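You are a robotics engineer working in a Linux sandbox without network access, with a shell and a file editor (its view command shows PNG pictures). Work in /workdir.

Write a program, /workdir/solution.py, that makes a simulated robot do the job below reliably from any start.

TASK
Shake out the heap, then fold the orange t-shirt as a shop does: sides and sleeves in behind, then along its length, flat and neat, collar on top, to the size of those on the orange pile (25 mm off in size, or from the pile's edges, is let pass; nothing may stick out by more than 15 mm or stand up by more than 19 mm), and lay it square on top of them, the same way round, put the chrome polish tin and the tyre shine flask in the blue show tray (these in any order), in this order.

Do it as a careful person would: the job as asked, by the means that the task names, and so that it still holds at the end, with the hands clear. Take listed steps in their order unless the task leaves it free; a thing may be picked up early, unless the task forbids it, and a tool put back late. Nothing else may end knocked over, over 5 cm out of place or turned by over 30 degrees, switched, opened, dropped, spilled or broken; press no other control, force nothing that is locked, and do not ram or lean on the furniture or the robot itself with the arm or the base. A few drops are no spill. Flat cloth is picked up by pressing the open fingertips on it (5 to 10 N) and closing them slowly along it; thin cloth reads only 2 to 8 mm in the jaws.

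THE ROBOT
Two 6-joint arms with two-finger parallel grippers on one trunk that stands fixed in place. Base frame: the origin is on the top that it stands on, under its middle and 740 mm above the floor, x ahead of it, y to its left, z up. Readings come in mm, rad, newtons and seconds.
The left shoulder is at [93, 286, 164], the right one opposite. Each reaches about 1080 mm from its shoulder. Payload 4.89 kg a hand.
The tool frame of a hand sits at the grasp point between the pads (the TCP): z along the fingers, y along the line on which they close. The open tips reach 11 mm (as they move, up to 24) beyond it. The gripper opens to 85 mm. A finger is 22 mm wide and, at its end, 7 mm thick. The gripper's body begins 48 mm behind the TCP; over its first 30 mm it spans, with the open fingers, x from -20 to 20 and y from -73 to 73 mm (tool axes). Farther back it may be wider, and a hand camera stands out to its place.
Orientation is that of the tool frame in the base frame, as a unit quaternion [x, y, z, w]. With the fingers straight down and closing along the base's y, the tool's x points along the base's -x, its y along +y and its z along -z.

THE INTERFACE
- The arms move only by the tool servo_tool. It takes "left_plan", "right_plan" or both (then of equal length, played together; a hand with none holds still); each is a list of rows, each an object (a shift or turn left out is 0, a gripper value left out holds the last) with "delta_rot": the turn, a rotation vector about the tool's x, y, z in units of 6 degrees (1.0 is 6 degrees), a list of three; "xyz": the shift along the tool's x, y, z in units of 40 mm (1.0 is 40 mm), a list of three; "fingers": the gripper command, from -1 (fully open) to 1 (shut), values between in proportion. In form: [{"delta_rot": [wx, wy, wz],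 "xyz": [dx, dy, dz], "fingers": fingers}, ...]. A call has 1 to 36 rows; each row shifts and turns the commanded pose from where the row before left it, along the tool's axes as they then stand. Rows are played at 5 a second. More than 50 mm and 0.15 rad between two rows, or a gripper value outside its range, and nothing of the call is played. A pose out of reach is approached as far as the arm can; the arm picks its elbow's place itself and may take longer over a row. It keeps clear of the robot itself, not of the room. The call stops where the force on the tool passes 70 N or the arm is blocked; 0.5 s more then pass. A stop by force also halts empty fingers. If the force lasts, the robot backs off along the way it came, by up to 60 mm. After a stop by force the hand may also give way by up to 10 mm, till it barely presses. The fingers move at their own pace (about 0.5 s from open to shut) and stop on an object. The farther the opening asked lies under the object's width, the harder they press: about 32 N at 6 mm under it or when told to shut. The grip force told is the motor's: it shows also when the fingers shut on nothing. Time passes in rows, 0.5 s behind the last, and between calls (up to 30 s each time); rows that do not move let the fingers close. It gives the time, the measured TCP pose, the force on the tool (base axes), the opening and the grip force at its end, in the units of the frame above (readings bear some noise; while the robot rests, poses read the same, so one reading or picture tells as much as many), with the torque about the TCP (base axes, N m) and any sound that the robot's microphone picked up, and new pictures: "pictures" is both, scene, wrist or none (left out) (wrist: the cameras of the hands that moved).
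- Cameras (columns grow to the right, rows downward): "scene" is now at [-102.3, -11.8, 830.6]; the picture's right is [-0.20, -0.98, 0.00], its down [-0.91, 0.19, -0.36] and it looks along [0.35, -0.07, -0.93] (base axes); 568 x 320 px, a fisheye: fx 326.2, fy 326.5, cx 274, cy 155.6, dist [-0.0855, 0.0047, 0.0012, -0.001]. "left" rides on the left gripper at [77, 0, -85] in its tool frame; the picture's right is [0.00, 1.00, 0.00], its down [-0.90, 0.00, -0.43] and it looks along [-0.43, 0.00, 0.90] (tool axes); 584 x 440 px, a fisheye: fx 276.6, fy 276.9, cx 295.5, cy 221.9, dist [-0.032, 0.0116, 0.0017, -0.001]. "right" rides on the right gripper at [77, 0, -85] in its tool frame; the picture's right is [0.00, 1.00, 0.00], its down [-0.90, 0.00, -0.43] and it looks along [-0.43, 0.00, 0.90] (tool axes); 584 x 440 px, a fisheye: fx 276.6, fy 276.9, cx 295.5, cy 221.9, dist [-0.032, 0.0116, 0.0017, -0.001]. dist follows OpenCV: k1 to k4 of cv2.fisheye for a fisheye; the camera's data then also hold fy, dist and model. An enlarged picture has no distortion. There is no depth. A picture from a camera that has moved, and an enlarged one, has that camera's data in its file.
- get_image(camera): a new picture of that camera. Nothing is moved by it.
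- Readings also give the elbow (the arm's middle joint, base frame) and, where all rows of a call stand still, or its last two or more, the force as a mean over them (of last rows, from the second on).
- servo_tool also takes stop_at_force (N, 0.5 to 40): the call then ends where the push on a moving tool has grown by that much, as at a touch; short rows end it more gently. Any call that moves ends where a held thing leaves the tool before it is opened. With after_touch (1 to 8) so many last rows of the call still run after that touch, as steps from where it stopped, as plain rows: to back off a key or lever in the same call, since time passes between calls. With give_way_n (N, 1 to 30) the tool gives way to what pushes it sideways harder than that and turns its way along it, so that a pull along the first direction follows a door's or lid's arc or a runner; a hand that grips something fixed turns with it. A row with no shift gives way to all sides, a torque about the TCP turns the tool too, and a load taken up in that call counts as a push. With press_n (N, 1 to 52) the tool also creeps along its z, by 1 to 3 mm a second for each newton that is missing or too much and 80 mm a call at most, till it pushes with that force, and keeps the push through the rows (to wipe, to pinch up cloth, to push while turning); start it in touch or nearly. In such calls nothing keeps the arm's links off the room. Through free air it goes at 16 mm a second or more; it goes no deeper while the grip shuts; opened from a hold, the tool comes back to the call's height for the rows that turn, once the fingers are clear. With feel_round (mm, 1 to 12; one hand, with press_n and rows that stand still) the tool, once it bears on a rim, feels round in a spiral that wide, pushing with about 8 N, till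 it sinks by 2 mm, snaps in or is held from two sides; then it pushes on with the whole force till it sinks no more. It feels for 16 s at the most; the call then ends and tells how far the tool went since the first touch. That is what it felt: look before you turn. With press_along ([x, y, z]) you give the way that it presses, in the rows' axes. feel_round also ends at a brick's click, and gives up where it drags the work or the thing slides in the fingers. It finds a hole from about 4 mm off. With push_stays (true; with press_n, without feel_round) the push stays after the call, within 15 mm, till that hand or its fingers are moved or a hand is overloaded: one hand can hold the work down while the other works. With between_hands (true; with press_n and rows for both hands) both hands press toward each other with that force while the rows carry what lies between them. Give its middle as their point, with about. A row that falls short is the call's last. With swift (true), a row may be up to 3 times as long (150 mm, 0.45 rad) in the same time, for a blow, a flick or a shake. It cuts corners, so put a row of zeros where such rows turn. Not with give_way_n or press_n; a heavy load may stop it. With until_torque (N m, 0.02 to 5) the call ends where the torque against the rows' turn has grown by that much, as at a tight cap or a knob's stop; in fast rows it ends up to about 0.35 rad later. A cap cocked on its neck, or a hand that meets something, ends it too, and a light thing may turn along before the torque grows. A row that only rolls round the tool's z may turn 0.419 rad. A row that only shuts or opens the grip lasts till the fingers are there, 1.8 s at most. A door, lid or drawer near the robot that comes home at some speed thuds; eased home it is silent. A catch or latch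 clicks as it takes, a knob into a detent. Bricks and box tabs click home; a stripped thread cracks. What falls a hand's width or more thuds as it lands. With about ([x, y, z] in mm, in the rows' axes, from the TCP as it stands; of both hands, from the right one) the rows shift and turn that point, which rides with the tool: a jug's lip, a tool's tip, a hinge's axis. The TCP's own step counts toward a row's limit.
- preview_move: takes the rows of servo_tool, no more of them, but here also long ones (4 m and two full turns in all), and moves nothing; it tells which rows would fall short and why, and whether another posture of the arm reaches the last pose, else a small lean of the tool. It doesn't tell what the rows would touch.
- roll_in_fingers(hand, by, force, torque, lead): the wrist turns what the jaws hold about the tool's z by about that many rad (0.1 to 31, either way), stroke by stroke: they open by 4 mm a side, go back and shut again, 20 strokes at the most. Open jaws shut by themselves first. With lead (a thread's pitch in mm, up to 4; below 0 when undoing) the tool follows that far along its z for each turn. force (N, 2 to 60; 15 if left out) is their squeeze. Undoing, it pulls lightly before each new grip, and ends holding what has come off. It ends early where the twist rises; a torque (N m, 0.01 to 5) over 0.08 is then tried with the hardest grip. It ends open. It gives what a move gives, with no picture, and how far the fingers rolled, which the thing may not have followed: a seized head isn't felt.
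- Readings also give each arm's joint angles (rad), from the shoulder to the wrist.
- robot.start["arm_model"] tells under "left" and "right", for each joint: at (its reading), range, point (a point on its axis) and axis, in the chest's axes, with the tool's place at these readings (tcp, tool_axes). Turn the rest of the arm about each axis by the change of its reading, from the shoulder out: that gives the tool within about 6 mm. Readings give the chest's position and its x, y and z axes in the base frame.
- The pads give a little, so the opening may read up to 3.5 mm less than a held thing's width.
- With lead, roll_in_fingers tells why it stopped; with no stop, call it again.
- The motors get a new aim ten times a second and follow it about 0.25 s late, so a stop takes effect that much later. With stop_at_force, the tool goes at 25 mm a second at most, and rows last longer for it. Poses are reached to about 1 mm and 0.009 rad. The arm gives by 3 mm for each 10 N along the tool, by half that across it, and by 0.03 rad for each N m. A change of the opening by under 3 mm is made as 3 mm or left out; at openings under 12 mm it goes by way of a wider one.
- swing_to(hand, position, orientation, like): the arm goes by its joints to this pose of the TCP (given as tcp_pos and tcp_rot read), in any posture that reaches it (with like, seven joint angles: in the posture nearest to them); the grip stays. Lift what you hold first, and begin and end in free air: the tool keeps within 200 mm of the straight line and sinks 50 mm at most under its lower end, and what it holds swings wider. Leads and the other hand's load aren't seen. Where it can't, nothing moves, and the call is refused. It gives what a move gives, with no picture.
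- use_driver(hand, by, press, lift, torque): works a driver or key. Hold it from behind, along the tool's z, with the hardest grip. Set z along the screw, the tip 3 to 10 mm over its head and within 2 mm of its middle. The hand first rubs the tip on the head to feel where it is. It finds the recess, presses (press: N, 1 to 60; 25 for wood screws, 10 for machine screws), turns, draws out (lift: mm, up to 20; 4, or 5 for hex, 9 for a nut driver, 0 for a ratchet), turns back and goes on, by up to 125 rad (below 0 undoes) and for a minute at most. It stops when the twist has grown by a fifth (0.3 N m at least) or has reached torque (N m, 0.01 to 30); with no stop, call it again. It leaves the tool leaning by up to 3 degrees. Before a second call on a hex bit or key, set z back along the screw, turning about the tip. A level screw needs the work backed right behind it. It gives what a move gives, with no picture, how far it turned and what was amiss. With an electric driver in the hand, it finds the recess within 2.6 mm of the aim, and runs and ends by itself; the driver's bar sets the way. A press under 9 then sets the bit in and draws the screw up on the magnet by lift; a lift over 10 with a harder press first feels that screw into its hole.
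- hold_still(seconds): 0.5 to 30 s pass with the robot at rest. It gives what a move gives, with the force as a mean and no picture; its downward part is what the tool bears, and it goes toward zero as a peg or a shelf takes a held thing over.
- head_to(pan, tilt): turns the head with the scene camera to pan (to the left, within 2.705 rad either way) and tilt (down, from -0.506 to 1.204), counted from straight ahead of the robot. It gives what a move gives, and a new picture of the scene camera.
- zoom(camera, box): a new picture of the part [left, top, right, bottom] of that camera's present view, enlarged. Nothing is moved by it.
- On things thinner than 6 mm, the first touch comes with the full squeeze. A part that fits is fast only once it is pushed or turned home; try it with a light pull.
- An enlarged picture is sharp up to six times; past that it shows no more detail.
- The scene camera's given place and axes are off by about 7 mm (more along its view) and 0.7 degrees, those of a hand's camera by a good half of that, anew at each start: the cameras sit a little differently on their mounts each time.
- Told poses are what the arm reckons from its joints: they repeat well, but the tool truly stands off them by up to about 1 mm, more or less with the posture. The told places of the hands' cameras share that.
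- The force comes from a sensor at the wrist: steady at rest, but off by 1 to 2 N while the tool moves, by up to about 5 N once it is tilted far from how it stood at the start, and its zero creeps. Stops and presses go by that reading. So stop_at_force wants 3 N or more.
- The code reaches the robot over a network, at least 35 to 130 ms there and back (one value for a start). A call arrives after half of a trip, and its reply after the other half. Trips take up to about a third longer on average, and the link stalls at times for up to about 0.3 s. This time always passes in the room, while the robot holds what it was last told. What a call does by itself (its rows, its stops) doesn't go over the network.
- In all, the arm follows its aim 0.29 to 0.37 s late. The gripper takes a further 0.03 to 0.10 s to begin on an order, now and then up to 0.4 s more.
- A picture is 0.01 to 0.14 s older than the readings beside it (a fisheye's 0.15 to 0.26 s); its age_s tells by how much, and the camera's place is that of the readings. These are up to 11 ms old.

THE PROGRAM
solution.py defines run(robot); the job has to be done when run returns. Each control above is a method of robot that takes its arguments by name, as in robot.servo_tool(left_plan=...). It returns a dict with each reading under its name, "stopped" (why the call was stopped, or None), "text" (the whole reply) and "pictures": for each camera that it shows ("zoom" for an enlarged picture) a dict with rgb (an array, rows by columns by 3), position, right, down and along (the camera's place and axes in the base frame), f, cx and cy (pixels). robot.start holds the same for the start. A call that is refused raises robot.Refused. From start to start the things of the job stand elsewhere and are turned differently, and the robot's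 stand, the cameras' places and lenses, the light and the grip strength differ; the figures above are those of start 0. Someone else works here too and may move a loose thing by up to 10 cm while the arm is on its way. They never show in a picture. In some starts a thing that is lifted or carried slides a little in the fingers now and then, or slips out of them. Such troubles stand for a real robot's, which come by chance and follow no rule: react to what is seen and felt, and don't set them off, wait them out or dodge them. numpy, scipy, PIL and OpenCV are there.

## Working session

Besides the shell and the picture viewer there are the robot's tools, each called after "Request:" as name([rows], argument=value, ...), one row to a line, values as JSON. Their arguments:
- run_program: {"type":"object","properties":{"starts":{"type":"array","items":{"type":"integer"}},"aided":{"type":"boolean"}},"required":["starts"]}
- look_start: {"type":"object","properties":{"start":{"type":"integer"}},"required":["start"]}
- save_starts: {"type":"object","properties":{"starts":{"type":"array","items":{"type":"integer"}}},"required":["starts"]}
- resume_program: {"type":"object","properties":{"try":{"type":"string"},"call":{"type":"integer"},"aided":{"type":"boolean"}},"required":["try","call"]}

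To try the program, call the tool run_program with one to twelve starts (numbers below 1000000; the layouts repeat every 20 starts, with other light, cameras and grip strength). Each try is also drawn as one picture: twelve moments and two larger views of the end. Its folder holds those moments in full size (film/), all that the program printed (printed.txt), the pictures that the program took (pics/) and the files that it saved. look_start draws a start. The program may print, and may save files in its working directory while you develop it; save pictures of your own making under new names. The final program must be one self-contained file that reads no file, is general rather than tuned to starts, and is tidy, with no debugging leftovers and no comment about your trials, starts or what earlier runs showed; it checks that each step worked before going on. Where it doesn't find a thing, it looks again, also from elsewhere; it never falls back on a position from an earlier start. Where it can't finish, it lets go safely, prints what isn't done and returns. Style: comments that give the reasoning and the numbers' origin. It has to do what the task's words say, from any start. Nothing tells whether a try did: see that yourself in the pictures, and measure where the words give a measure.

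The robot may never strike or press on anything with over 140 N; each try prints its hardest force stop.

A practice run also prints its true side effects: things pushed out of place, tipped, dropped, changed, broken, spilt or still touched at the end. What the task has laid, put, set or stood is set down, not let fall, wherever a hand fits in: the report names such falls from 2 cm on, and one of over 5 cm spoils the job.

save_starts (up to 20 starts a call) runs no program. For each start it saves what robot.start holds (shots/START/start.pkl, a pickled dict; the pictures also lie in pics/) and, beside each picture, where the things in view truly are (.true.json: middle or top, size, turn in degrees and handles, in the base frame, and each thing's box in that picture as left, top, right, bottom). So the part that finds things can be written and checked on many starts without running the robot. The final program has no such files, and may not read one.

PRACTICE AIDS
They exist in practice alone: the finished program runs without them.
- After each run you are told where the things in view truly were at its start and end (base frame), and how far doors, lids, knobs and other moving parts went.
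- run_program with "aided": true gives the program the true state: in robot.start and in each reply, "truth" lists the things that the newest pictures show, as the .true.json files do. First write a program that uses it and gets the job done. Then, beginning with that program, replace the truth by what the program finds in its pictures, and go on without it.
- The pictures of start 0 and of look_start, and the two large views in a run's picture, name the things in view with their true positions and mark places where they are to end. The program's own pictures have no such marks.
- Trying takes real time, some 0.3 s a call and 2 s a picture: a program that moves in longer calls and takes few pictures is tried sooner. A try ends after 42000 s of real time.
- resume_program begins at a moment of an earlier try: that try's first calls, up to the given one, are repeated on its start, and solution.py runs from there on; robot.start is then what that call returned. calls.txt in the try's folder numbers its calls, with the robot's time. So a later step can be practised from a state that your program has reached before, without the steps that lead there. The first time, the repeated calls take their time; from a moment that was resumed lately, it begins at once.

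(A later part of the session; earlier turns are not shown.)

View /workdir/w/t.png

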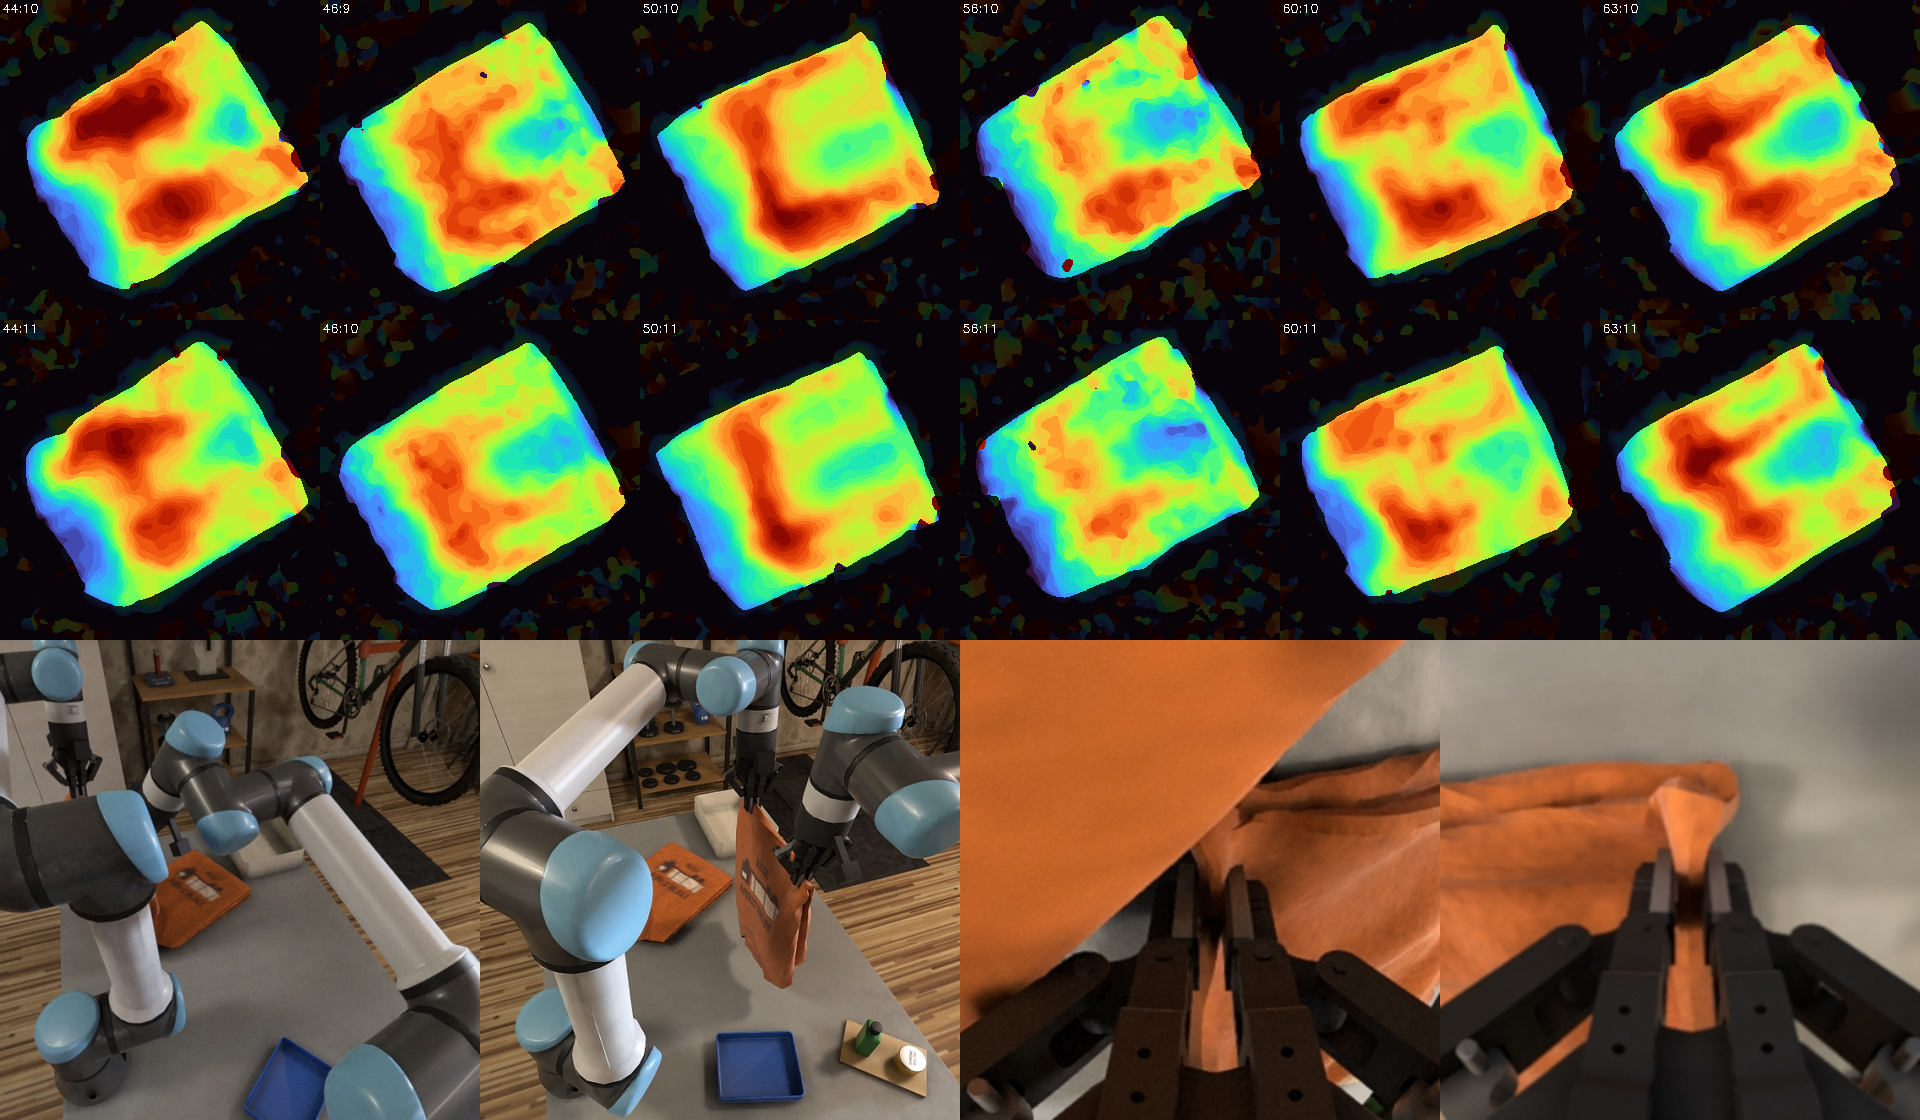

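```bash
cd /workdir && wc -l w/p1.py w/p2.py w/p3.py && cat w/p1.py
```

```text
  258 w/p1.py
  327 w/p2.py
  734 w/p3.py
 1319 total
"""Folds a heaped t-shirt onto the pile of folded ones, then puts the tin and the flask in the tray.

Lengths are in mm and angles in rad. All places are in the bench's axes: u runs along the bench,
away from the robot, v across it to the left, z up from its top.

The shirt is handled in short actions. Each ends with the shirt lying free, and a picture from
above then decides on the next one, so a slip or a poor fold is simply met by an earlier action:

  heap -> diagonal -> face down, far side folded -> strip -> packet -> turned round -> on the pile

The right arm can't reach over the pile, so the pile is drawn closer for the last action and then
pushed back. On the pile the shirt is measured against the task's limits, and folded anew if need be.
"""
import re

import cv2
import numpy as np
from scipy.spatial.transform import Rotation

L, R = "left", "right"
DEG = np.pi / 180
UP = np.array([0.0, 0.0, 1.0])
TO_BENCH = Rotation.from_rotvec(-45 * DEG * UP)  # the robot is mounted at 45 degrees to its bench
FINGERS_DOWN = Rotation.from_quat([0, 1, 0, 0])

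# The arms, from robot.start["arm_model"]: where their feet stand, the shoulder's height, the length
# of upper arm plus forearm, and the wrist's offsets (behind the TCP, sideways, along the last link).
FOOT = {L: np.array([339.0, 255.0]), R: np.array([-255.0, -339.0])}
SHOULDER_Z, ARM_LENGTH, WRIST_BACK, WRIST_SIDE, WRIST_LINK = 164, 817, 242, 134, 100
MAX_STRETCH = 0.985  # of ARM_LENGTH; the elbow's stop is just beyond
OPEN, FINGER, FINGER_WIDTH = 85, 7, 22
WIDEST_GRIP = 53  # the tin's


class Trouble(Exception):
    """An action did not work out. The hands let go and the scene is looked at again."""


def vec(*values):
    return np.array(values, float)


def norm(a):
    return np.linalg.norm(a, axis=-1)


def unit(a):
    return a / norm(a)


def heading(angle):
    return vec(np.cos(angle), np.sin(angle))


def angle_of(d):
    return np.arctan2(d[1], d[0])


def left_of(d):
    return vec(-d[1], d[0])


def right_of(d):
    return vec(d[1], -d[0])


def wrap(angle, period=2 * np.pi):
    return (angle + period / 2) % period - period / 2


# ------------------------------------------------------------------------------------------ arms

def tip_reach(gap):
    """How far the fingertips stand beyond the TCP: they swing on 57 mm links, from 11 to 24 mm."""
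    return np.sqrt(57 ** 2 - (gap / 2 - 5.5) ** 2) - 32.7


def tilt(lean):
    """The turn that makes downward fingers point towards `lean`, by as many rad as it is long."""
    return Rotation.from_rotvec([lean[1], -lean[0], 0])


class Pose:
    """A hand, told by the point between its fingertips, since that is what holds the cloth.

    yaw is the way the hand's camera faces; the jaws close across it. gap None keeps the opening.
    """

    def __init__(self, at, z, yaw, lean=(0, 0), gap=None):
        self.at, self.z, self.yaw, self.lean, self.gap = vec(*at), z, yaw, vec(*lean), gap

    @classmethod
    def of(cls, tips, rotation, near_yaw=0):
        along = rotation.apply(UP)
        lean = along[:2] / max(norm(along[:2]), 1e-9) * np.arccos(np.clip(-along[2], -1, 1))
        facing = (tilt(lean).inv() * rotation).apply([-1, 0, 0])
        return cls(tips[:2], tips[2], near_yaw + wrap(angle_of(facing) - near_yaw), lean)

    @property
    def tips(self):
        return vec(*self.at, self.z)

    @property
    def rotation(self):
        return tilt(self.lean) * Rotation.from_rotvec(self.yaw * UP) * FINGERS_DOWN

    def but(self, **changes):
        return Pose(**{**vars(self), **changes})

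    def turned(self, rotvec):
        """Turned about the fingertips."""
        return Pose.of(self.tips, Rotation.from_rotvec(rotvec) * self.rotation, self.yaw).but(gap=self.gap)

    def towards(self, other, share):
        return Pose(*(getattr(self, k) + share * (getattr(other, k) - getattr(self, k))
                      for k in ("at", "z", "yaw", "lean")))


def arm_stretch(hand, tcp, along):
    """How far the arm is stretched (1 is straight), and its wrist's distance from its foot's axis."""
    wrist = tcp - WRIST_BACK * along - vec(*FOOT[hand], SHOULDER_Z)
    radius = norm(wrist[..., :2])
    offset = np.arcsin(WRIST_SIDE / np.maximum(radius, WRIST_SIDE))
    swing = np.arctan2(wrist[..., 1], wrist[..., 0]) + (offset if hand == L else -offset)
    side = np.stack([-np.sin(swing), np.cos(swing), 0 * swing], -1)
    link = np.cross(along, side)
    forearm_end = wrist - WRIST_LINK * link / (norm(link)[..., None] + 1e-9)
    return np.sqrt(np.maximum(norm(forearm_end) ** 2 - WRIST_SIDE ** 2, 0)) / ARM_LENGTH, radius


def within_reach(hand, pose, gap):
    """The TCP and rotation for a pose, leaned about the fingertips as little as the arm needs."""
    outward = unit(pose.at - FOOT[hand])
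    angles = np.arange(-100, 101) * DEG
    turns = Rotation.from_rotvec(np.outer(angles, [outward[1], -outward[0], 0]))
    along = turns.apply(pose.rotation.apply(UP))
    tcp = pose.tips - tip_reach(gap) * along
    stretch, radius = arm_stretch(hand, tcp, along)
    # Near the bench the wrist must stay 268 mm from the foot's axis to clear the shoulder, above it 240.
    least_radius = np.interp(pose.z, [80, 180], [268, 240])
    excess = np.maximum(stretch - MAX_STRETCH, 0) * ARM_LENGTH + np.maximum(least_radius - radius, 0)
    best = int(np.argmin(excess + np.abs(angles) + 1e3 * (along[:, 2] > 0.05)))
    return tcp[best], turns[best] * pose.rotation


def resting(hand, pose, height):
    """The pose raised or lowered till the lowest corner of its fingertips is at that height."""
    rise_x, rise_y, _ = np.abs(within_reach(hand, pose.but(z=height + 10), pose.gap)[1].as_matrix()[2])
    return pose.but(z=height + FINGER_WIDTH / 2 * rise_x + (pose.gap / 2 + FINGER) * rise_y)


class Arms:
    """Turns waypoints into rows of servo_tool, and keeps the newest readings."""

    def __init__(self, robot):
        self.robot, self.state = robot, robot.start
        self.asked = {hand: self.gap(hand) for hand in (L, R)}

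    def gap(self, hand):
        return min(self.state[hand + "_grip_width"], OPEN)

    def holds(self, hand):
        """Whether something keeps the jaws apart; empty ones get within 1 of what is asked."""
        return self.gap(hand) > self.asked[hand] + 1.2

    def push(self, hand):
        """The upward force on the hand. Its zero creeps, so only differences count."""
        return self.state[hand + "_contact_force"][2]

    def tool(self, hand):
        return (TO_BENCH.apply(self.state[hand + "_tcp_pos"]),
                TO_BENCH * Rotation.from_quat(self.state[hand + "_tcp_rot"]))

    def pose(self, hand):
        tcp, rotation = self.tool(hand)
        joints = self.state[hand + "_joint angles"]
        # The first and last joint tell on which turn the yaw is, so that no move winds the wrist up.
        rough_yaw = (joints[0] - joints[-1]) * (1 if hand == R else -1) - 45 * DEG
        return Pose.of(tcp + tip_reach(self.asked[hand]) * rotation.apply(UP), rotation, rough_yaw)

    def rows(self, ways, steps):
        """The rows for each hand, evenly paced within each leg, and the leg that each row belongs to."""
        last = {hand: self.tool(hand) for hand in ways}
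        start = {hand: self.pose(hand) for hand in ways}
        gaps = dict(self.asked)
        plans, legs = {hand: [] for hand in ways}, []
        for leg, step in enumerate(steps):
            goal = {hand: way[min(leg, len(way) - 1)] for hand, way in ways.items()}
            before = dict(gaps)
            gaps.update({hand: g.gap for hand, g in goal.items() if g.gap is not None})

            def tool_at(hand, share):
                gap = before[hand] + share * (gaps[hand] - before[hand])
                return within_reach(hand, start[hand].towards(goal[hand], share), gap)

            turn = np.clip(step / 340, 0.14, 0.42)  # just under the limits of plain and swift rows
            shares, effort = np.linspace(0, 1, 13), np.zeros(13)
            for hand in ways:
                tools = [last[hand]] + [tool_at(hand, s) for s in shares[1:]]
                for i, (a, b) in enumerate(zip(tools, tools[1:]), 1):
                    effort[i] = max(effort[i], norm(b[0] - a[0]) / step, (a[1].inv() * b[1]).magnitude() / turn, 1e-6)
            count = int(np.ceil(effort.sum()))
            for share in np.interp(np.arange(1, count + 1) / count, np.cumsum(effort) / effort.sum(), shares):
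                moves = {}
                for hand in ways:
                    (p0, r0), (p1, r1) = last[hand], tool_at(hand, share)
                    moves[hand] = (p1 - p0, (r0.inv() * r1).as_rotvec(), r0)
                    last[hand] = p1, r1
                # The lean for reach can set in abruptly; such a row is cut up to stay within the limits.
                limit = 3 if step > 50 else 1
                parts = int(max(max(norm(d) / 49.5, norm(w) / 0.149) for d, w, _ in moves.values()) / limit) + 1
                for part in range(parts):
                    legs.append(leg)
                    for hand, (shift, spin, r0) in moves.items():
                        axes = r0 * Rotation.from_rotvec(spin * part / parts)
                        row = {"xyz": (axes.inv().apply(shift) / parts / 40).tolist(),
                               "delta_rot": (spin / parts / (6 * DEG)).tolist()}
                        if goal[hand].gap is not None:
                            row["fingers"] = float(1 - 2 * goal[hand].gap / OPEN)
                        plans[hand].append(row)
            start = goal
        return plans, legs

    def move(self, ways, step=48, **options):
        """Plays the hands' lists of poses together. step is the mm per row, one for all legs or one each."""
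        count = max(map(len, ways.values()))
        steps = list(np.broadcast_to(step, count))
        plans, legs = self.rows(ways, steps)
        if max(steps) > 50:
            options["swift"] = True
        for first in range(0, len(legs), 36):
            part = {hand: plan[first:first + 36] for hand, plan in plans.items()}
            held = {hand: self.asked[hand] for hand in ways if self.holds(hand)}
            try:
                self.state = self.robot.servo_tool(**{hand + "_plan": rows for hand, rows in part.items()}, **options)
            except self.robot.Refused as refusal:
                raise Trouble(f"a move was refused: {refusal}") from refusal
            stopped = self.state["stopped"] or ""
            remarks = " ".join([stopped] + [text for key, text in self.state.items() if "out of reach" in key])
            last_row = min(map(int, re.findall(r"rows? (\d+)", remarks)), default=None)
            for hand, rows in part.items():
                for row in rows[:last_row]:
                    self.asked[hand] = (1 - row["fingers"]) * OPEN / 2 if "fingers" in row else self.asked[hand]
            # Cloth that has only brushed the fingers is said to leave them too; then the move goes on.
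            lost = any(not self.holds(hand) and self.asked[hand] <= gap for hand, gap in held.items())
            brushed = "left the tool" in stopped and not lost
            if stopped and not brushed:
                if "stop_at_force" in options:
                    return
                raise Trouble("a move was stopped: " + stopped)
            if last_row:
                # A row that falls short ends the call too. A waypoint may be skipped, the goal may not.
                leg = legs[first + last_row - 1] + (not brushed)
                if leg < count:
                    rest = {hand: way[min(leg, len(way) - 1):] for hand, way in ways.items()}
                    return self.move(rest, steps[leg:], **{k: v for k, v in options.items() if k != "swift"})
                if any(norm(self.pose(hand).tips - way[-1].tips) > 15 for hand, way in ways.items()):
                    raise Trouble("a hand can't get to its goal")
```

```bash
cd /workdir && sed -n 1,420p w/p3.py
```

```text
# ----------------------------------------------------------------------------------------- grips

ACROSS_SHIRT = {L: -90 * DEG, R: 90 * DEG}  # yaws that close the jaws along u, with the cameras turned outward
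SIDES = {L: 1, R: -1}  # the left hand takes the far side of a folded shirt
STRIP_THICKNESS, PACKET_THICKNESS = 5.5, 8.7  # of 4 and of 8 sheets under a fingertip


def lengthwise(hand, box):
    """The yaw that closes the jaws along a box, with the camera turned outward."""
    return angle_of(box.across) - np.pi * (hand == L)


def pinch(hand, at, yaw, gap, level=0):
    """The poses, from open to shut, that gather a ridge of cloth between the fingertips."""
    lean = Pose.of(vec(*at, 0), within_reach(hand, Pose(at, level, yaw), gap)[1]).lean
    if norm(lean) > 0.5 * DEG:
        # Both tips must bear on the cloth, so a hand that has to lean closes across its lean.
        outward = angle_of(at - FOOT[hand])
        yaw, lean = outward, unit(lean) * (norm(lean) + 3 * DEG)
        at = at + unit(lean) * FINGER_WIDTH / 2 * min(1, norm(lean) / 0.3)
    # Two sheets lie 3.4 high, and 2 deeper makes the 7 N that the pinch wants.
    return [resting(hand, Pose(at, 0, yaw, lean, gap * share), level + 1.4) for share in (1, 0.7, 0.4, 0, 0)]


def room_to_lean(v):
    """How far the right hand at v may lean to the left; beyond v = -50 its wrist meets the left upper arm."""
    return np.clip((-50 - v) / WRIST_BACK, 0, 30 * DEG)


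def scoop(hand, edge, inward, yaw, thickness, inset):
    """The poses that take a folded edge with all its layers.

    The inner fingertip pins the cloth at `inset` while the outer one sweeps the edge along the bench to it.
    """
    pin, poses = edge + inset * inward, []
    # Leaning by more than 27 degrees, the wrist would come down to the height of the flask.
    most_lean = min(27 * DEG, room_to_lean(pin[1]) if hand == R and inward[1] < 0 else np.inf)
    for gap in np.linspace(inset + 14, thickness, 5):
        span = gap + FINGER
        lean = min(np.arcsin(thickness / span), most_lean)
        pose = Pose(pin - span / 2 * np.cos(lean) * inward, 0, yaw, lean * inward, gap)
        poses.append(resting(hand, pose, thickness - span * np.sin(lean) - 1.5))
    return poses + [poses[-1].but(gap=0)]


# ------------------------------------------------------------------------------------------- job

VIEW = [146, 0, 446, 300]  # the part of a hand's picture that the fingers leave free
CAMERA_BEHIND = 77
# From the first the left camera sees the bench's whole width; the others are for a second look.
OVERVIEWS = [Pose(at, 620, 0) for at in ((460, -130), (420, -180), (420, -80))]
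PARKED = Pose((60, -480), 390, 45 * DEG)  # here the right arm is out of those views
ASIDE = Pose((760, 280), 450, -60 * DEG)  # and here the left one is out of the right one's way

# Between the grips on a sleeve and the opposite hem corner, and on a shoulder and the corner below, just short of taut.
DIAGONAL_SPAN, SIDE_SPAN = 735, 615
SHOULDER_PULL = 12  # the far fold bulges in its middle, so its end is drawn out by that much
FOLD_WIDTH = PILE_WIDTH + 5  # the fold's loop uses up some cloth
HEM_INSET = 48  # deep enough to catch all four hems where they lie staggered
HEM_TRAVEL = 216  # of the hem's grips; with the strip drawn back first, this leaves the pile's length
CARRY_X = 108  # the shoulders are gripped midway between the collar's points and the side folds
FOLD_INSET = 40
DRAG = 25  # the collar lands that much too far, so that the shirt is drawn flat as it is laid down
# How far the right fingertips reach, and the swing at which that wrist meets the left upper arm.
CARRY_REACH, MOST_SWING = 980, 24 * DEG
# Where the shirt is patted, from the pile's middle: the side folds puff up where they turn round the end fold.
PATS = [(-100, -70), (100, -70), (105, -112), (-105, -112), (-124, -90), (124, -90)]
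MOST_FOLDS, MOST_ACTIONS = 3, 24  # a fold without mishap takes 7 or 8 actions


def above(point):
    """A hand's pose from which a folded shirt at that point fills the part of its picture that is used."""
    return Pose(point + vec(CAMERA_BEHIND - 60, 0), 440, 0)


class Job:
    def __init__(self, robot):
        self.robot, self.arms = robot, Arms(robot)
        self.shift = np.zeros(3)  # corrects the left camera's place
        self.pile_is_drawn = self.lies_diagonally = False
        self.shakes = 0

    # ---- looking

    def picture(self, hand):
        self.robot.hold_still(seconds=0.5)  # a picture is up to 0.26 s old
        zoom = self.robot.zoom(camera=hand, box=VIEW)["pictures"]["zoom"]
        return Picture(zoom, self.shift * (hand == L))

    def withdraw(self, left):
        """Lifts both hands, parks the right one and brings the left one to a pose."""
        now = {hand: self.arms.pose(hand) for hand in (L, R)}
        ways = {hand: [pose.but(z=max(pose.z, 190), gap=OPEN)] for hand, pose in now.items()}
        ways[L] += [left.but(z=min(left.z, max(now[L].z, 390))), left]
        ways[R] += [PARKED.but(at=(250, -480), z=340)] * int(norm(now[R].at - PARKED.at) > 250) + [PARKED]
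        self.arms.move(ways, 140)

    def look_from(self, pose):
        self.withdraw(pose)
        return self.picture(L)

    def survey(self):
        for view in OVERVIEWS:
            try:
                self.survey_from(view)
                # The pile's wavy top averages 4 under its full height. That reveals the error in the
                # camera's height, which would scale all it sees by up to 3 %.
                relief = self.relief()
                self.shift[2] -= np.median(relief.heights[relief.inner]) + 4
                return self.survey_from(view)
            except Trouble as trouble:
                print("Looking again, since", trouble)
        raise Trouble("the things on the bench can't be made out")

    def survey_from(self, view):
        """Finds the bench's edges, the pile, and the things by the robot."""
        ahead = self.look_from(view)
        # Turned half round about itself, the camera errs the opposite way, which reveals its error.
        self.arms.move({L: [view.but(at=view.at - vec(2 * CAMERA_BEHIND, 0), yaw=-180 * DEG)]}, 140)
        behind = self.picture(L)
        behind.position[:2] -= 2 * self.shift[:2]
        a, b = (np.float32(np.log(Map(p, 10, (180 + m, -480 + m), (680 - m, 60 - m), 1).blue))
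                for p, m in ((ahead, 25), (behind, 0)))
        error = (vec(*cv2.minMaxLoc(cv2.matchTemplate(b, a, cv2.TM_CCOEFF_NORMED))[3], 25) - 25) / 2
        self.shift += error
        ahead.position += error
        behind.position -= error

        self.right_edge, self.left_edge = bench_edges(Map(ahead, 0, (200, -600), (900, 450)))
        chart = Map(behind, BOARD_TOP, (0, self.right_edge + 8), (400, 60))
        trays, boards = chart.blobs(chart.is_blue(), 5000), chart.blobs(chart.is_wood(), 3000)
        chart = Map(ahead, PILE_TOP, (400, self.right_edge), (1100, self.left_edge))
        orange = chart.blobs(chart.is_orange(), 3e4)
        if not (trays and boards and orange):
            raise Trouble("the tray, the board or the pile is not in view")
        self.things_end = max(blob.outline[:, 0].max() for blob in trays + boards)
        self.tray, self.board = trays[0].box, Box.around(np.vstack([blob.outline for blob in boards]))
        flask = find_flask(behind, self.board.middle)
        self.flask_end = flask.corners()[:, 0].max() if flask else self.things_end
        self.home = self.pile = self.find_pile(max(orange, key=lambda blob: blob.middle[0]).middle)

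    def relief(self):
        return Relief([self.look_from(above(self.pile.middle + vec(0, side))) for side in (-65, 65)], self.pile.middle)

    @property
    def lane(self):
        """u of the middle of the free lane between the things by the robot and the pile."""
        return (self.things_end + self.pile.corners()[:, 0].min()) / 2

    def find_pile(self, near, top=PILE_TOP, beside=None):
        """The pile seen from right above, where none of its sides show. `beside` is a box to ignore."""
        for aside in ((0, 0), (0, 0), (20, 30), (20, -30)):
            chart = Map(self.look_from(above(near + aside)), top, near - 300, near + 300)
            mask = chart.is_orange() & ~(chart.hidden_by(beside, PILE_TOP) if beside else np.False_)
            for blob in chart.blobs(mask, 5e4)[:1]:
                box, _ = as_folded(blob, max(blob.box.axis, blob.box.across, -blob.box.across, key=lambda d: d[1]))
                if max(norm(box.middle - near), abs(box.width - PILE_WIDTH), abs(box.length - PILE_LENGTH)) < 45:
                    # The collar's points blur away by some 6 mm.
                    return Box(box.point(0, 3), box.axis, PILE_WIDTH, PILE_LENGTH)
                near = box.middle
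        raise Trouble("the pile can't be made out")

    def shirt_from(self, pose, z):
        chart = Map(self.look_from(pose), z, (90, self.right_edge + 2), (940, self.left_edge - 2))
        mask = chart.is_orange() & ~chart.hidden_by(self.pile, PILE_TOP + 2 * FOLDED_THICKNESS)
        return next(iter(chart.blobs(mask, 1.5e4, 9)), None)

    def find_shirt(self):
        """The shirt as far as it lies on the bench; None if it doesn't."""
        for view in OVERVIEWS:
            shirt = self.shirt_from(view, 8)
            if shirt and shirt.fill > 0.8 and shirt.box.width > 240 and shirt.box.length < 470:
                # A packet is some 35 mm high, so its outline is true only from right above.
                shirt = self.shirt_from(above(shirt.middle), 18)
            if shirt:
                return shirt
        return None

    # ---- taking hold of cloth and letting go

    def take(self, grips, force=7, least=1.2):
        """Comes down with open fingers, corrects the height by the force felt, and closes.

        `least` is the opening that shows a sound grip.
        """
        arms = self.arms
        ways = {}
        for hand, (first, *_) in grips.items():
            now = arms.pose(hand)
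            halfway = now.towards(first, 0.6).but(z=max(0.6 * now.z, 200), gap=first.gap)
            ways[hand] = [halfway, first.but(z=first.z + 120), first.but(z=first.z + 55)]
        arms.move(ways, [140, 140, 70])
        free = {hand: arms.push(hand) for hand in grips}
        arms.move({hand: [poses[0].but(z=poses[0].z + 15), poses[0]] for hand, poses in grips.items()}, [45, 20])
        closing = {}
        for hand, poses in grips.items():
            # The arm gives 0.3 mm for each N.
            rise = np.clip(0.3 * (arms.push(hand) - free[hand] - force), -2.5, 12)
            offset = arms.pose(hand).z - poses[0].z + rise
            closing[hand] = [pose.but(z=pose.z + offset) for pose in poses]
        arms.move(closing)
        for hand in grips:
            if not least <= arms.gap(hand) < 20:
                raise Trouble(f"the {hand} hand has no proper hold of the cloth")

    def lay(self, ways, opening, step=48):
        """Follows the ways, then goes through each hand's opening poses and lifts clear."""
        count = len(ways[L])
        ways = {hand: ways[hand] + poses + [poses[-1].but(z=poses[-1].z + 45)] for hand, poses in opening.items()}
        self.arms.move(ways, list(np.broadcast_to(step, count)) + [48] * (len(ways[L]) - count))

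    def lay_pinched(self, ways, step=48, gap=40, rises=(1, 2, 4)):
        """Follows the ways and opens on the spot, in three rows, which is as long as the fingers take."""
        opening = {hand: [way[-1].but(z=way[-1].z + rise, gap=gap) for rise in rises] for hand, way in ways.items()}
        self.lay(ways, opening, step)

    def slide_shirt(self, ways):
        """Follows the ways with shut fingers pressed on the cloth, which holds to them better than to the bench."""
        arms = self.arms
        ways = {hand: [resting(hand, pose.but(gap=0), 11) for pose in way] for hand, way in ways.items()}
        arms.move({hand: [way[0].but(z=z) for z in (200, 70, way[0].z)] for hand, way in ways.items()}, [140, 100, 30])
        arms.move({hand: [arms.pose(hand)] * 3 for hand in ways}, press_n=8)
        sunk = {hand: way[0].z - arms.pose(hand).z for hand, way in ways.items()}
        arms.move({hand: [pose.but(z=pose.z - sunk[hand]) for pose in way[1:]] for hand, way in ways.items()},
                  30, press_n=8)
        arms.move({hand: [arms.pose(hand).but(z=z) for z in (25, 70)] for hand in ways})

    def put_down(self):
        """After a mishap: lays whatever cloth is still held into the lane, and opens both hands."""
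        arms = self.arms
        now = {hand: arms.pose(hand) for hand in (L, R)}
        held = {hand: pose for hand, pose in now.items() if arms.holds(hand) and arms.gap(hand) < 20}
        if any(pose.z > 60 for pose in held.values()):
            # Both hands shift alike, so that they don't pull against each other; a free one makes way.
            middle = np.mean([pose.at for pose in held.values()], 0)
            shift = vec(self.lane, self.right_edge + 400 + 150 * sum(SIDES[hand] for hand in held)) - middle
            ways = {hand: [now[hand].but(z=max(now[hand].z, 300)), away] for hand, away in ((L, ASIDE), (R, PARKED))}
            for hand, pose in held.items():
                # Cloth that hangs among the things by the robot is lifted clear of them.
                top = 780 if middle[0] < self.things_end else max(pose.z, 300)
                ways[hand] = [pose.but(z=top)] * 2 + [pose.but(at=pose.at + shift, z=z) for z in (top, 45)]
            try:
                arms.move(ways, 80)
            except Trouble as trouble:
                print("Letting go here, since", trouble)
        arms.move({hand: [arms.pose(hand).but(gap=max(arms.gap(hand), 60))] * 2 for hand in (L, R)})

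    def attempt(self, action, *arguments):
        """Runs an action and gives its result; after a mishap the hands let go and it gives None."""
        try:
            return action(*arguments)
        except Trouble as trouble:
            print("Looking again, since", trouble)
            return self.put_down()

    # ---- from the heap to the flat shirt

    def heap_grip(self, shirt):
        """The left hand's pinch at the most outlying tip that it can get at."""
        rim = shirt.outline
        free = (self.pile.outside(rim) > 50) & (norm(rim - FOOT[L]) > 160) & (rim[:, 0] > self.things_end + 30)
        merit = norm(rim - shirt.middle)
        # Taken by the same diagonal again, a twisted shirt stays twisted, so the corner that was laid out
        # to the left is preferred. Each fourth time it isn't, so that the attempts don't run in circles.
        if self.lies_diagonally and self.shakes % 4:
            merit = rim[:, 1] - self.right_edge
        tip = rim[np.argmax(merit * free)]
        inward = shirt.inward(tip)
        # The hand always faces the cloth, so that it hangs the same way round each time.
        midway = angle_of(tip - FOOT[L]) + 14 * DEG  # the yaw at the middle of the wrist's range
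        yaw = midway + np.clip(wrap(angle_of(inward) - midway), -165 * DEG, 165 * DEG)
        return pinch(L, tip + 18 * inward, yaw, 70)

    def shake_out(self, grip):
        """Hangs the shirt from the left hand, shakes it, and takes its lowest corner with the right one."""
        self.shakes += 1
        self.take({L: grip}, 6)
        # Its diagonal is 777 long, so at 860 it hangs free.
        spot = vec(self.lane + 15, self.right_edge + 250)
        high = Pose(spot, 860, ACROSS_SHIRT[L], 60 * DEG * unit(spot - FOOT[L]))
        low = high.but(z=770)
        foot, line = vec(self.lane - 45, self.right_edge + 130), heading(77 * DEG)
        left = [self.arms.pose(L).but(z=180), high.but(z=580, lean=(0, 0)), high] + [low, low, high, high] * 2
        left += [Pose(foot, z, high.yaw) for z in (830, 765)]
        # Lowered at 45 degrees, the cloth is laid down from its lowest corner on without being dragged.
        left += [Pose(foot + s * line, 765 - s, high.yaw) for s in (120, 260, 450)]
        looking = Pose(foot + 20 * line, 240, angle_of(line))
        waiting = looking.but(at=foot - vec(260, 40), z=330)
        right = [PARKED] * (len(left) - 3) + [waiting, waiting.towards(looking, 0.3), looking]
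        self.arms.move({L: left, R: right}, [100, 100, 100] + [120] * 8 + [100, 70, 70, 70, 70])
        if not self.arms.holds(L):
            raise Trouble("the shirt has slipped from the left hand")

        chart = Map(self.picture(R), 5, (foot[0] - 150, self.right_edge + 2), foot + vec(190, 280))
        tails = chart.blobs(chart.is_orange(), 1500, 9)
        if not tails:
            raise Trouble("the shirt's lowest corner is not in view")
        corner = tails[0].extreme(-line)
        # A corner that has touched down late hung higher than the diagonal is long. Stretched, the cloth
        # would be torn from the fingers; it is laid down instead, to be hung from that corner next.
        if (corner - foot) @ line > 40:
            raise Trouble("the shirt didn't hang from a corner")
        self.take({R: pinch(R, corner + 18 * tails[0].inward(corner), angle_of(line), 60)})
        self.lay_diagonal()

    def lay_diagonal(self):
        """Held by a sleeve and the opposite hem corner, the other sleeve hangs lowest and is laid out flat."""
        lane, edge = self.lane, self.right_edge
        # It is stretched out short of the lane, as far left as the arms allow, and lowered at about 45 degrees.
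        hang, onward = vec(max(lane - 420, 115), min(edge + 418, -62)), heading(-70 * DEG)
        stages = [  # the right hand's place and height; from it to the left hand: angle, share of the span
            (self.arms.pose(R).at, 260, 75, 0.75), ((lane - 255, edge + 180), 540, 47, 0.9), (hang, 520, 20, 1),
            (hang - 20 * onward, 450, 20, 1), (hang + 220 * onward, 210, 20, 1),
            ((lane - 150, edge + 110), 110, 33, 0.65), ((lane - 110, edge + 50), 12, 43, 0.46)]
        right = [Pose(at, z, 35 * DEG) for at, z, _, _ in stages]
        left = [Pose(at + DIAGONAL_SPAN * share * heading(degrees * DEG), z, -145 * DEG)
                for at, z, degrees, share in stages]
        left[0], left[-1] = left[0].but(z=420, yaw=-110 * DEG), left[-1].but(z=22)
        self.lay_pinched({L: left, R: right}, [80, 80, 80, 55, 55, 55, 55])
        self.lies_diagonally = True

    def far_fold_site(self):
        """Where the far fold is to lie: its hem end and its direction."""
        def drawback(site):
            hem, axis = site
            across = right_of(axis)
            fold = hem + np.linspace((0, 0), 630 * axis + SHOULDER_PULL * across, 64)
            near_sleeve = hem + np.linspace(LENGTH * axis - 219 * across, 490 * axis - 495 * across, 15)
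            # It keeps 25 from the pile and from the things, and off the left arm's foot, 88 in radius.
            clashes = (25 - self.pile.outside(fold).min(),
                       self.things_end + 25 - (hem - (FOLD_X + HALF_WIDTH) * across)[0],
                       88 - norm(near_sleeve - FOOT[L]).min())
            overhang = self.right_edge + 38 - hem[1] + max((FOLD_X + HALF_WIDTH) * across[1], 0)
            # The further out, the less of the near sleeve comes to lie on the tray.
            return 10 * np.maximum(clashes, 0).sum() + abs(overhang) + 300 * abs(axis[0]) - 0.2 * hem[0]

        # The right hand reaches out to u = 730 at the hem.
        return min(((vec(u, self.right_edge + dv), heading(degrees * DEG)) for u in range(560, 731, 10)
                    for dv in range(-60, 61, 10) for degrees in range(84, 99, 2)), key=drawback)

    def lay_face_down(self, shoulder, corner, shoulder_axis):
        """Hangs the shirt from one side and lays it down away from the robot, which turns it over.

        The left hand holds it on the fold line, so that sleeve hangs in by itself and comes to lie on top.
        The right hand holds the hem corner, and folds it in by going out and back at the end.
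        """
        self.take({L: pinch(L, shoulder, angle_of(-shoulder_axis), 45), R: pinch(R, corner, ACROSS_SHIRT[R], 45)})
        hem, axis = self.far_fold_site()
        across = right_of(axis)
        # The lower sleeve hangs 120 below the body. It touches down first, further in, and so lies outward.
        back = max(-590, 110 - hem[0])
        stages = [  # of the left hand and of the right one: how far beyond the fold, how high
            (-330, 470, -330, 540), (back, 530, -440, 600), (back, 510, -440, 585), (-500, 478, -410, 550),
            (-400, 398, -370, 470), (-300, 302, -277, 372), (-180, 185, -160, 258), (SHOULDER_PULL - 40, 40, 15, 100),
            (SHOULDER_PULL - 8, 16, 30, 58), (SHOULDER_PULL, 11, -16, 44), (SHOULDER_PULL, 10, -65, 14)]
        ways = {L: [self.arms.pose(L).but(z=170)], R: [self.arms.pose(R).but(z=210)]}
        for left_x, left_z, right_x, right_z in stages:
            length = np.sqrt(SIDE_SPAN ** 2 - (left_x - right_x) ** 2 - (left_z - right_z) ** 2)
            left = hem + left_x * across + (14 + length) * axis
            # Both hands give way to the right while the left one passes its own foot.
            give = vec(0, min(FOOT[L][1] - 112 + 0.45 * max(left[0] - 370, 0) - left[1], 0))
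            ways[L].append(Pose(left + give, left_z, angle_of(-axis)))
            ways[R].append(Pose(hem + right_x * across + 14 * axis + give, right_z, angle_of(axis)))
        # The slow fourth leg lets the cloth stop swinging before it touches down.
        self.lay_pinched(ways, [80, 80, 70, 12, 40, 48, 48, 48, 48, 35, 40, 35])

    # ---- folding

    def fold_side(self, shirt, fold, axis, tip, corner):
        """Turns the near side over like a page, by its sleeve's tip and its hem corner."""
        across = right_of(axis)
        # Where the sleeve's tip lies by the tray, it is taken further along its top edge.
        along_top = tip + 18 * shirt.inward(tip) + np.outer(np.arange(0, 70, 5), 0.8 * across + 0.6 * axis)
        grips = {L: max(along_top, key=lambda at: min(self.tray.outside(at), 32)),
                 R: corner + 18 * shirt.inward(corner)}
        grips[R] += max(self.right_edge + 18 - grips[R][1], 0) * axis
        yaws = {hand: ACROSS_SHIRT[hand] + angle_of(across) for hand in grips}
        self.take({hand: pinch(hand, at, yaws[hand], 45) for hand, at in grips.items()})
        # Where the far fold took in too little, half of that is let pass, to keep the collar near the middle.
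        widths = {L: FOLD_WIDTH + np.clip(((fold - tip) @ across - FOLD_X - HALF_SPAN - 5) / 2, -5, 15), R: FOLD_WIDTH}
        # The sleeve is led a little towards the collar, or its taut top edge would pull the shoulder in.
        drift, lean = {L: 8, R: 0}, {L: 50 * DEG, R: 25 * DEG}
        ways = {}
        for hand, at in grips.items():
            radius = (fold - at) @ across - widths[hand]
            # The arc is flatter than a circle, so that it doesn't lift the body.
            ways[hand] = [Pose(at + (1 - np.cos(share * np.pi)) * (radius * across + drift[hand] * axis),
                               3 + 0.75 * radius * np.sin(share * np.pi) + 10 * share,
                               yaws[hand], -share * lean[hand] * across) for share in np.arange(1, 7) / 6]
        self.lay_pinched(ways, gap=35, rises=(3, 6, 10))

    def fold_hem(self, shirt, strip):
        """Turns the hem end over onto the back, after drawing the strip clear of the left arm by it."""
        axis, across = strip.axis, strip.across
        edges = {hand: shirt.edge(strip.point(side * (strip.width / 2 - 42), 0), -axis) for hand, side in SIDES.items()}
        lacking = self.right_edge + 34 - min(edge[1] for edge in edges.values())
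        if lacking > 0:  # the outer fingers need that much of the bench
            start = Pose(strip.point(0, strip.length / 2 - 190), 0, angle_of(-axis))
            # What hangs over the edge isn't seen, and the cloth follows the fingers late.
            travel = lacking + max(LENGTH + 15 - strip.length, 0) + 18
            self.slide_shirt({L: [start, start.but(at=start.at + travel * axis)]})
            return
        grips = {hand: scoop(hand, edge, axis, lengthwise(hand, strip), STRIP_THICKNESS, HEM_INSET)
                 for hand, edge in edges.items()}
        self.take(grips, least=2.5)
        # A slanting hem has to end up slanting the other way for the fold to be square. The far side
        # bulges, and so is longer by 8 than it seems.
        slant = (edges[L] - edges[R]) @ axis - 8
        # Where a corner sticks out past the hem, the grips are that much shallower and have further to go.
        sticks_out = (strip.point(0, strip.length / 2) - (edges[L] + edges[R]) / 2) @ axis - LENGTH - 14
        travel = HEM_TRAVEL + 1.5 * np.clip(sticks_out, -10, 10)
        back = room_to_lean(edges[R][1] + travel + slant) / DEG
        # How far towards the collar, how high, the lean that way, the lean that keeps the wrists apart,
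        # how far it is over, the opening. The hands wait a moment for the strip to stop sliding.
        stages = [(-50, 60, 15, 0, 0, None), *[(-235, 165, -15, 0, 0, None)] * 3, (-110, 205, -5, 0, 0.2, None),
                  (90, 195, -back / 2, 4, 0.7, None), (travel - 55, 125, -back, 6, 1, None),
                  (travel, 35, -back, 7, 1, None)]
        # Opened, they go on, so that the rear fingers stroke the hem flat while the front ones pass over the collar.
```

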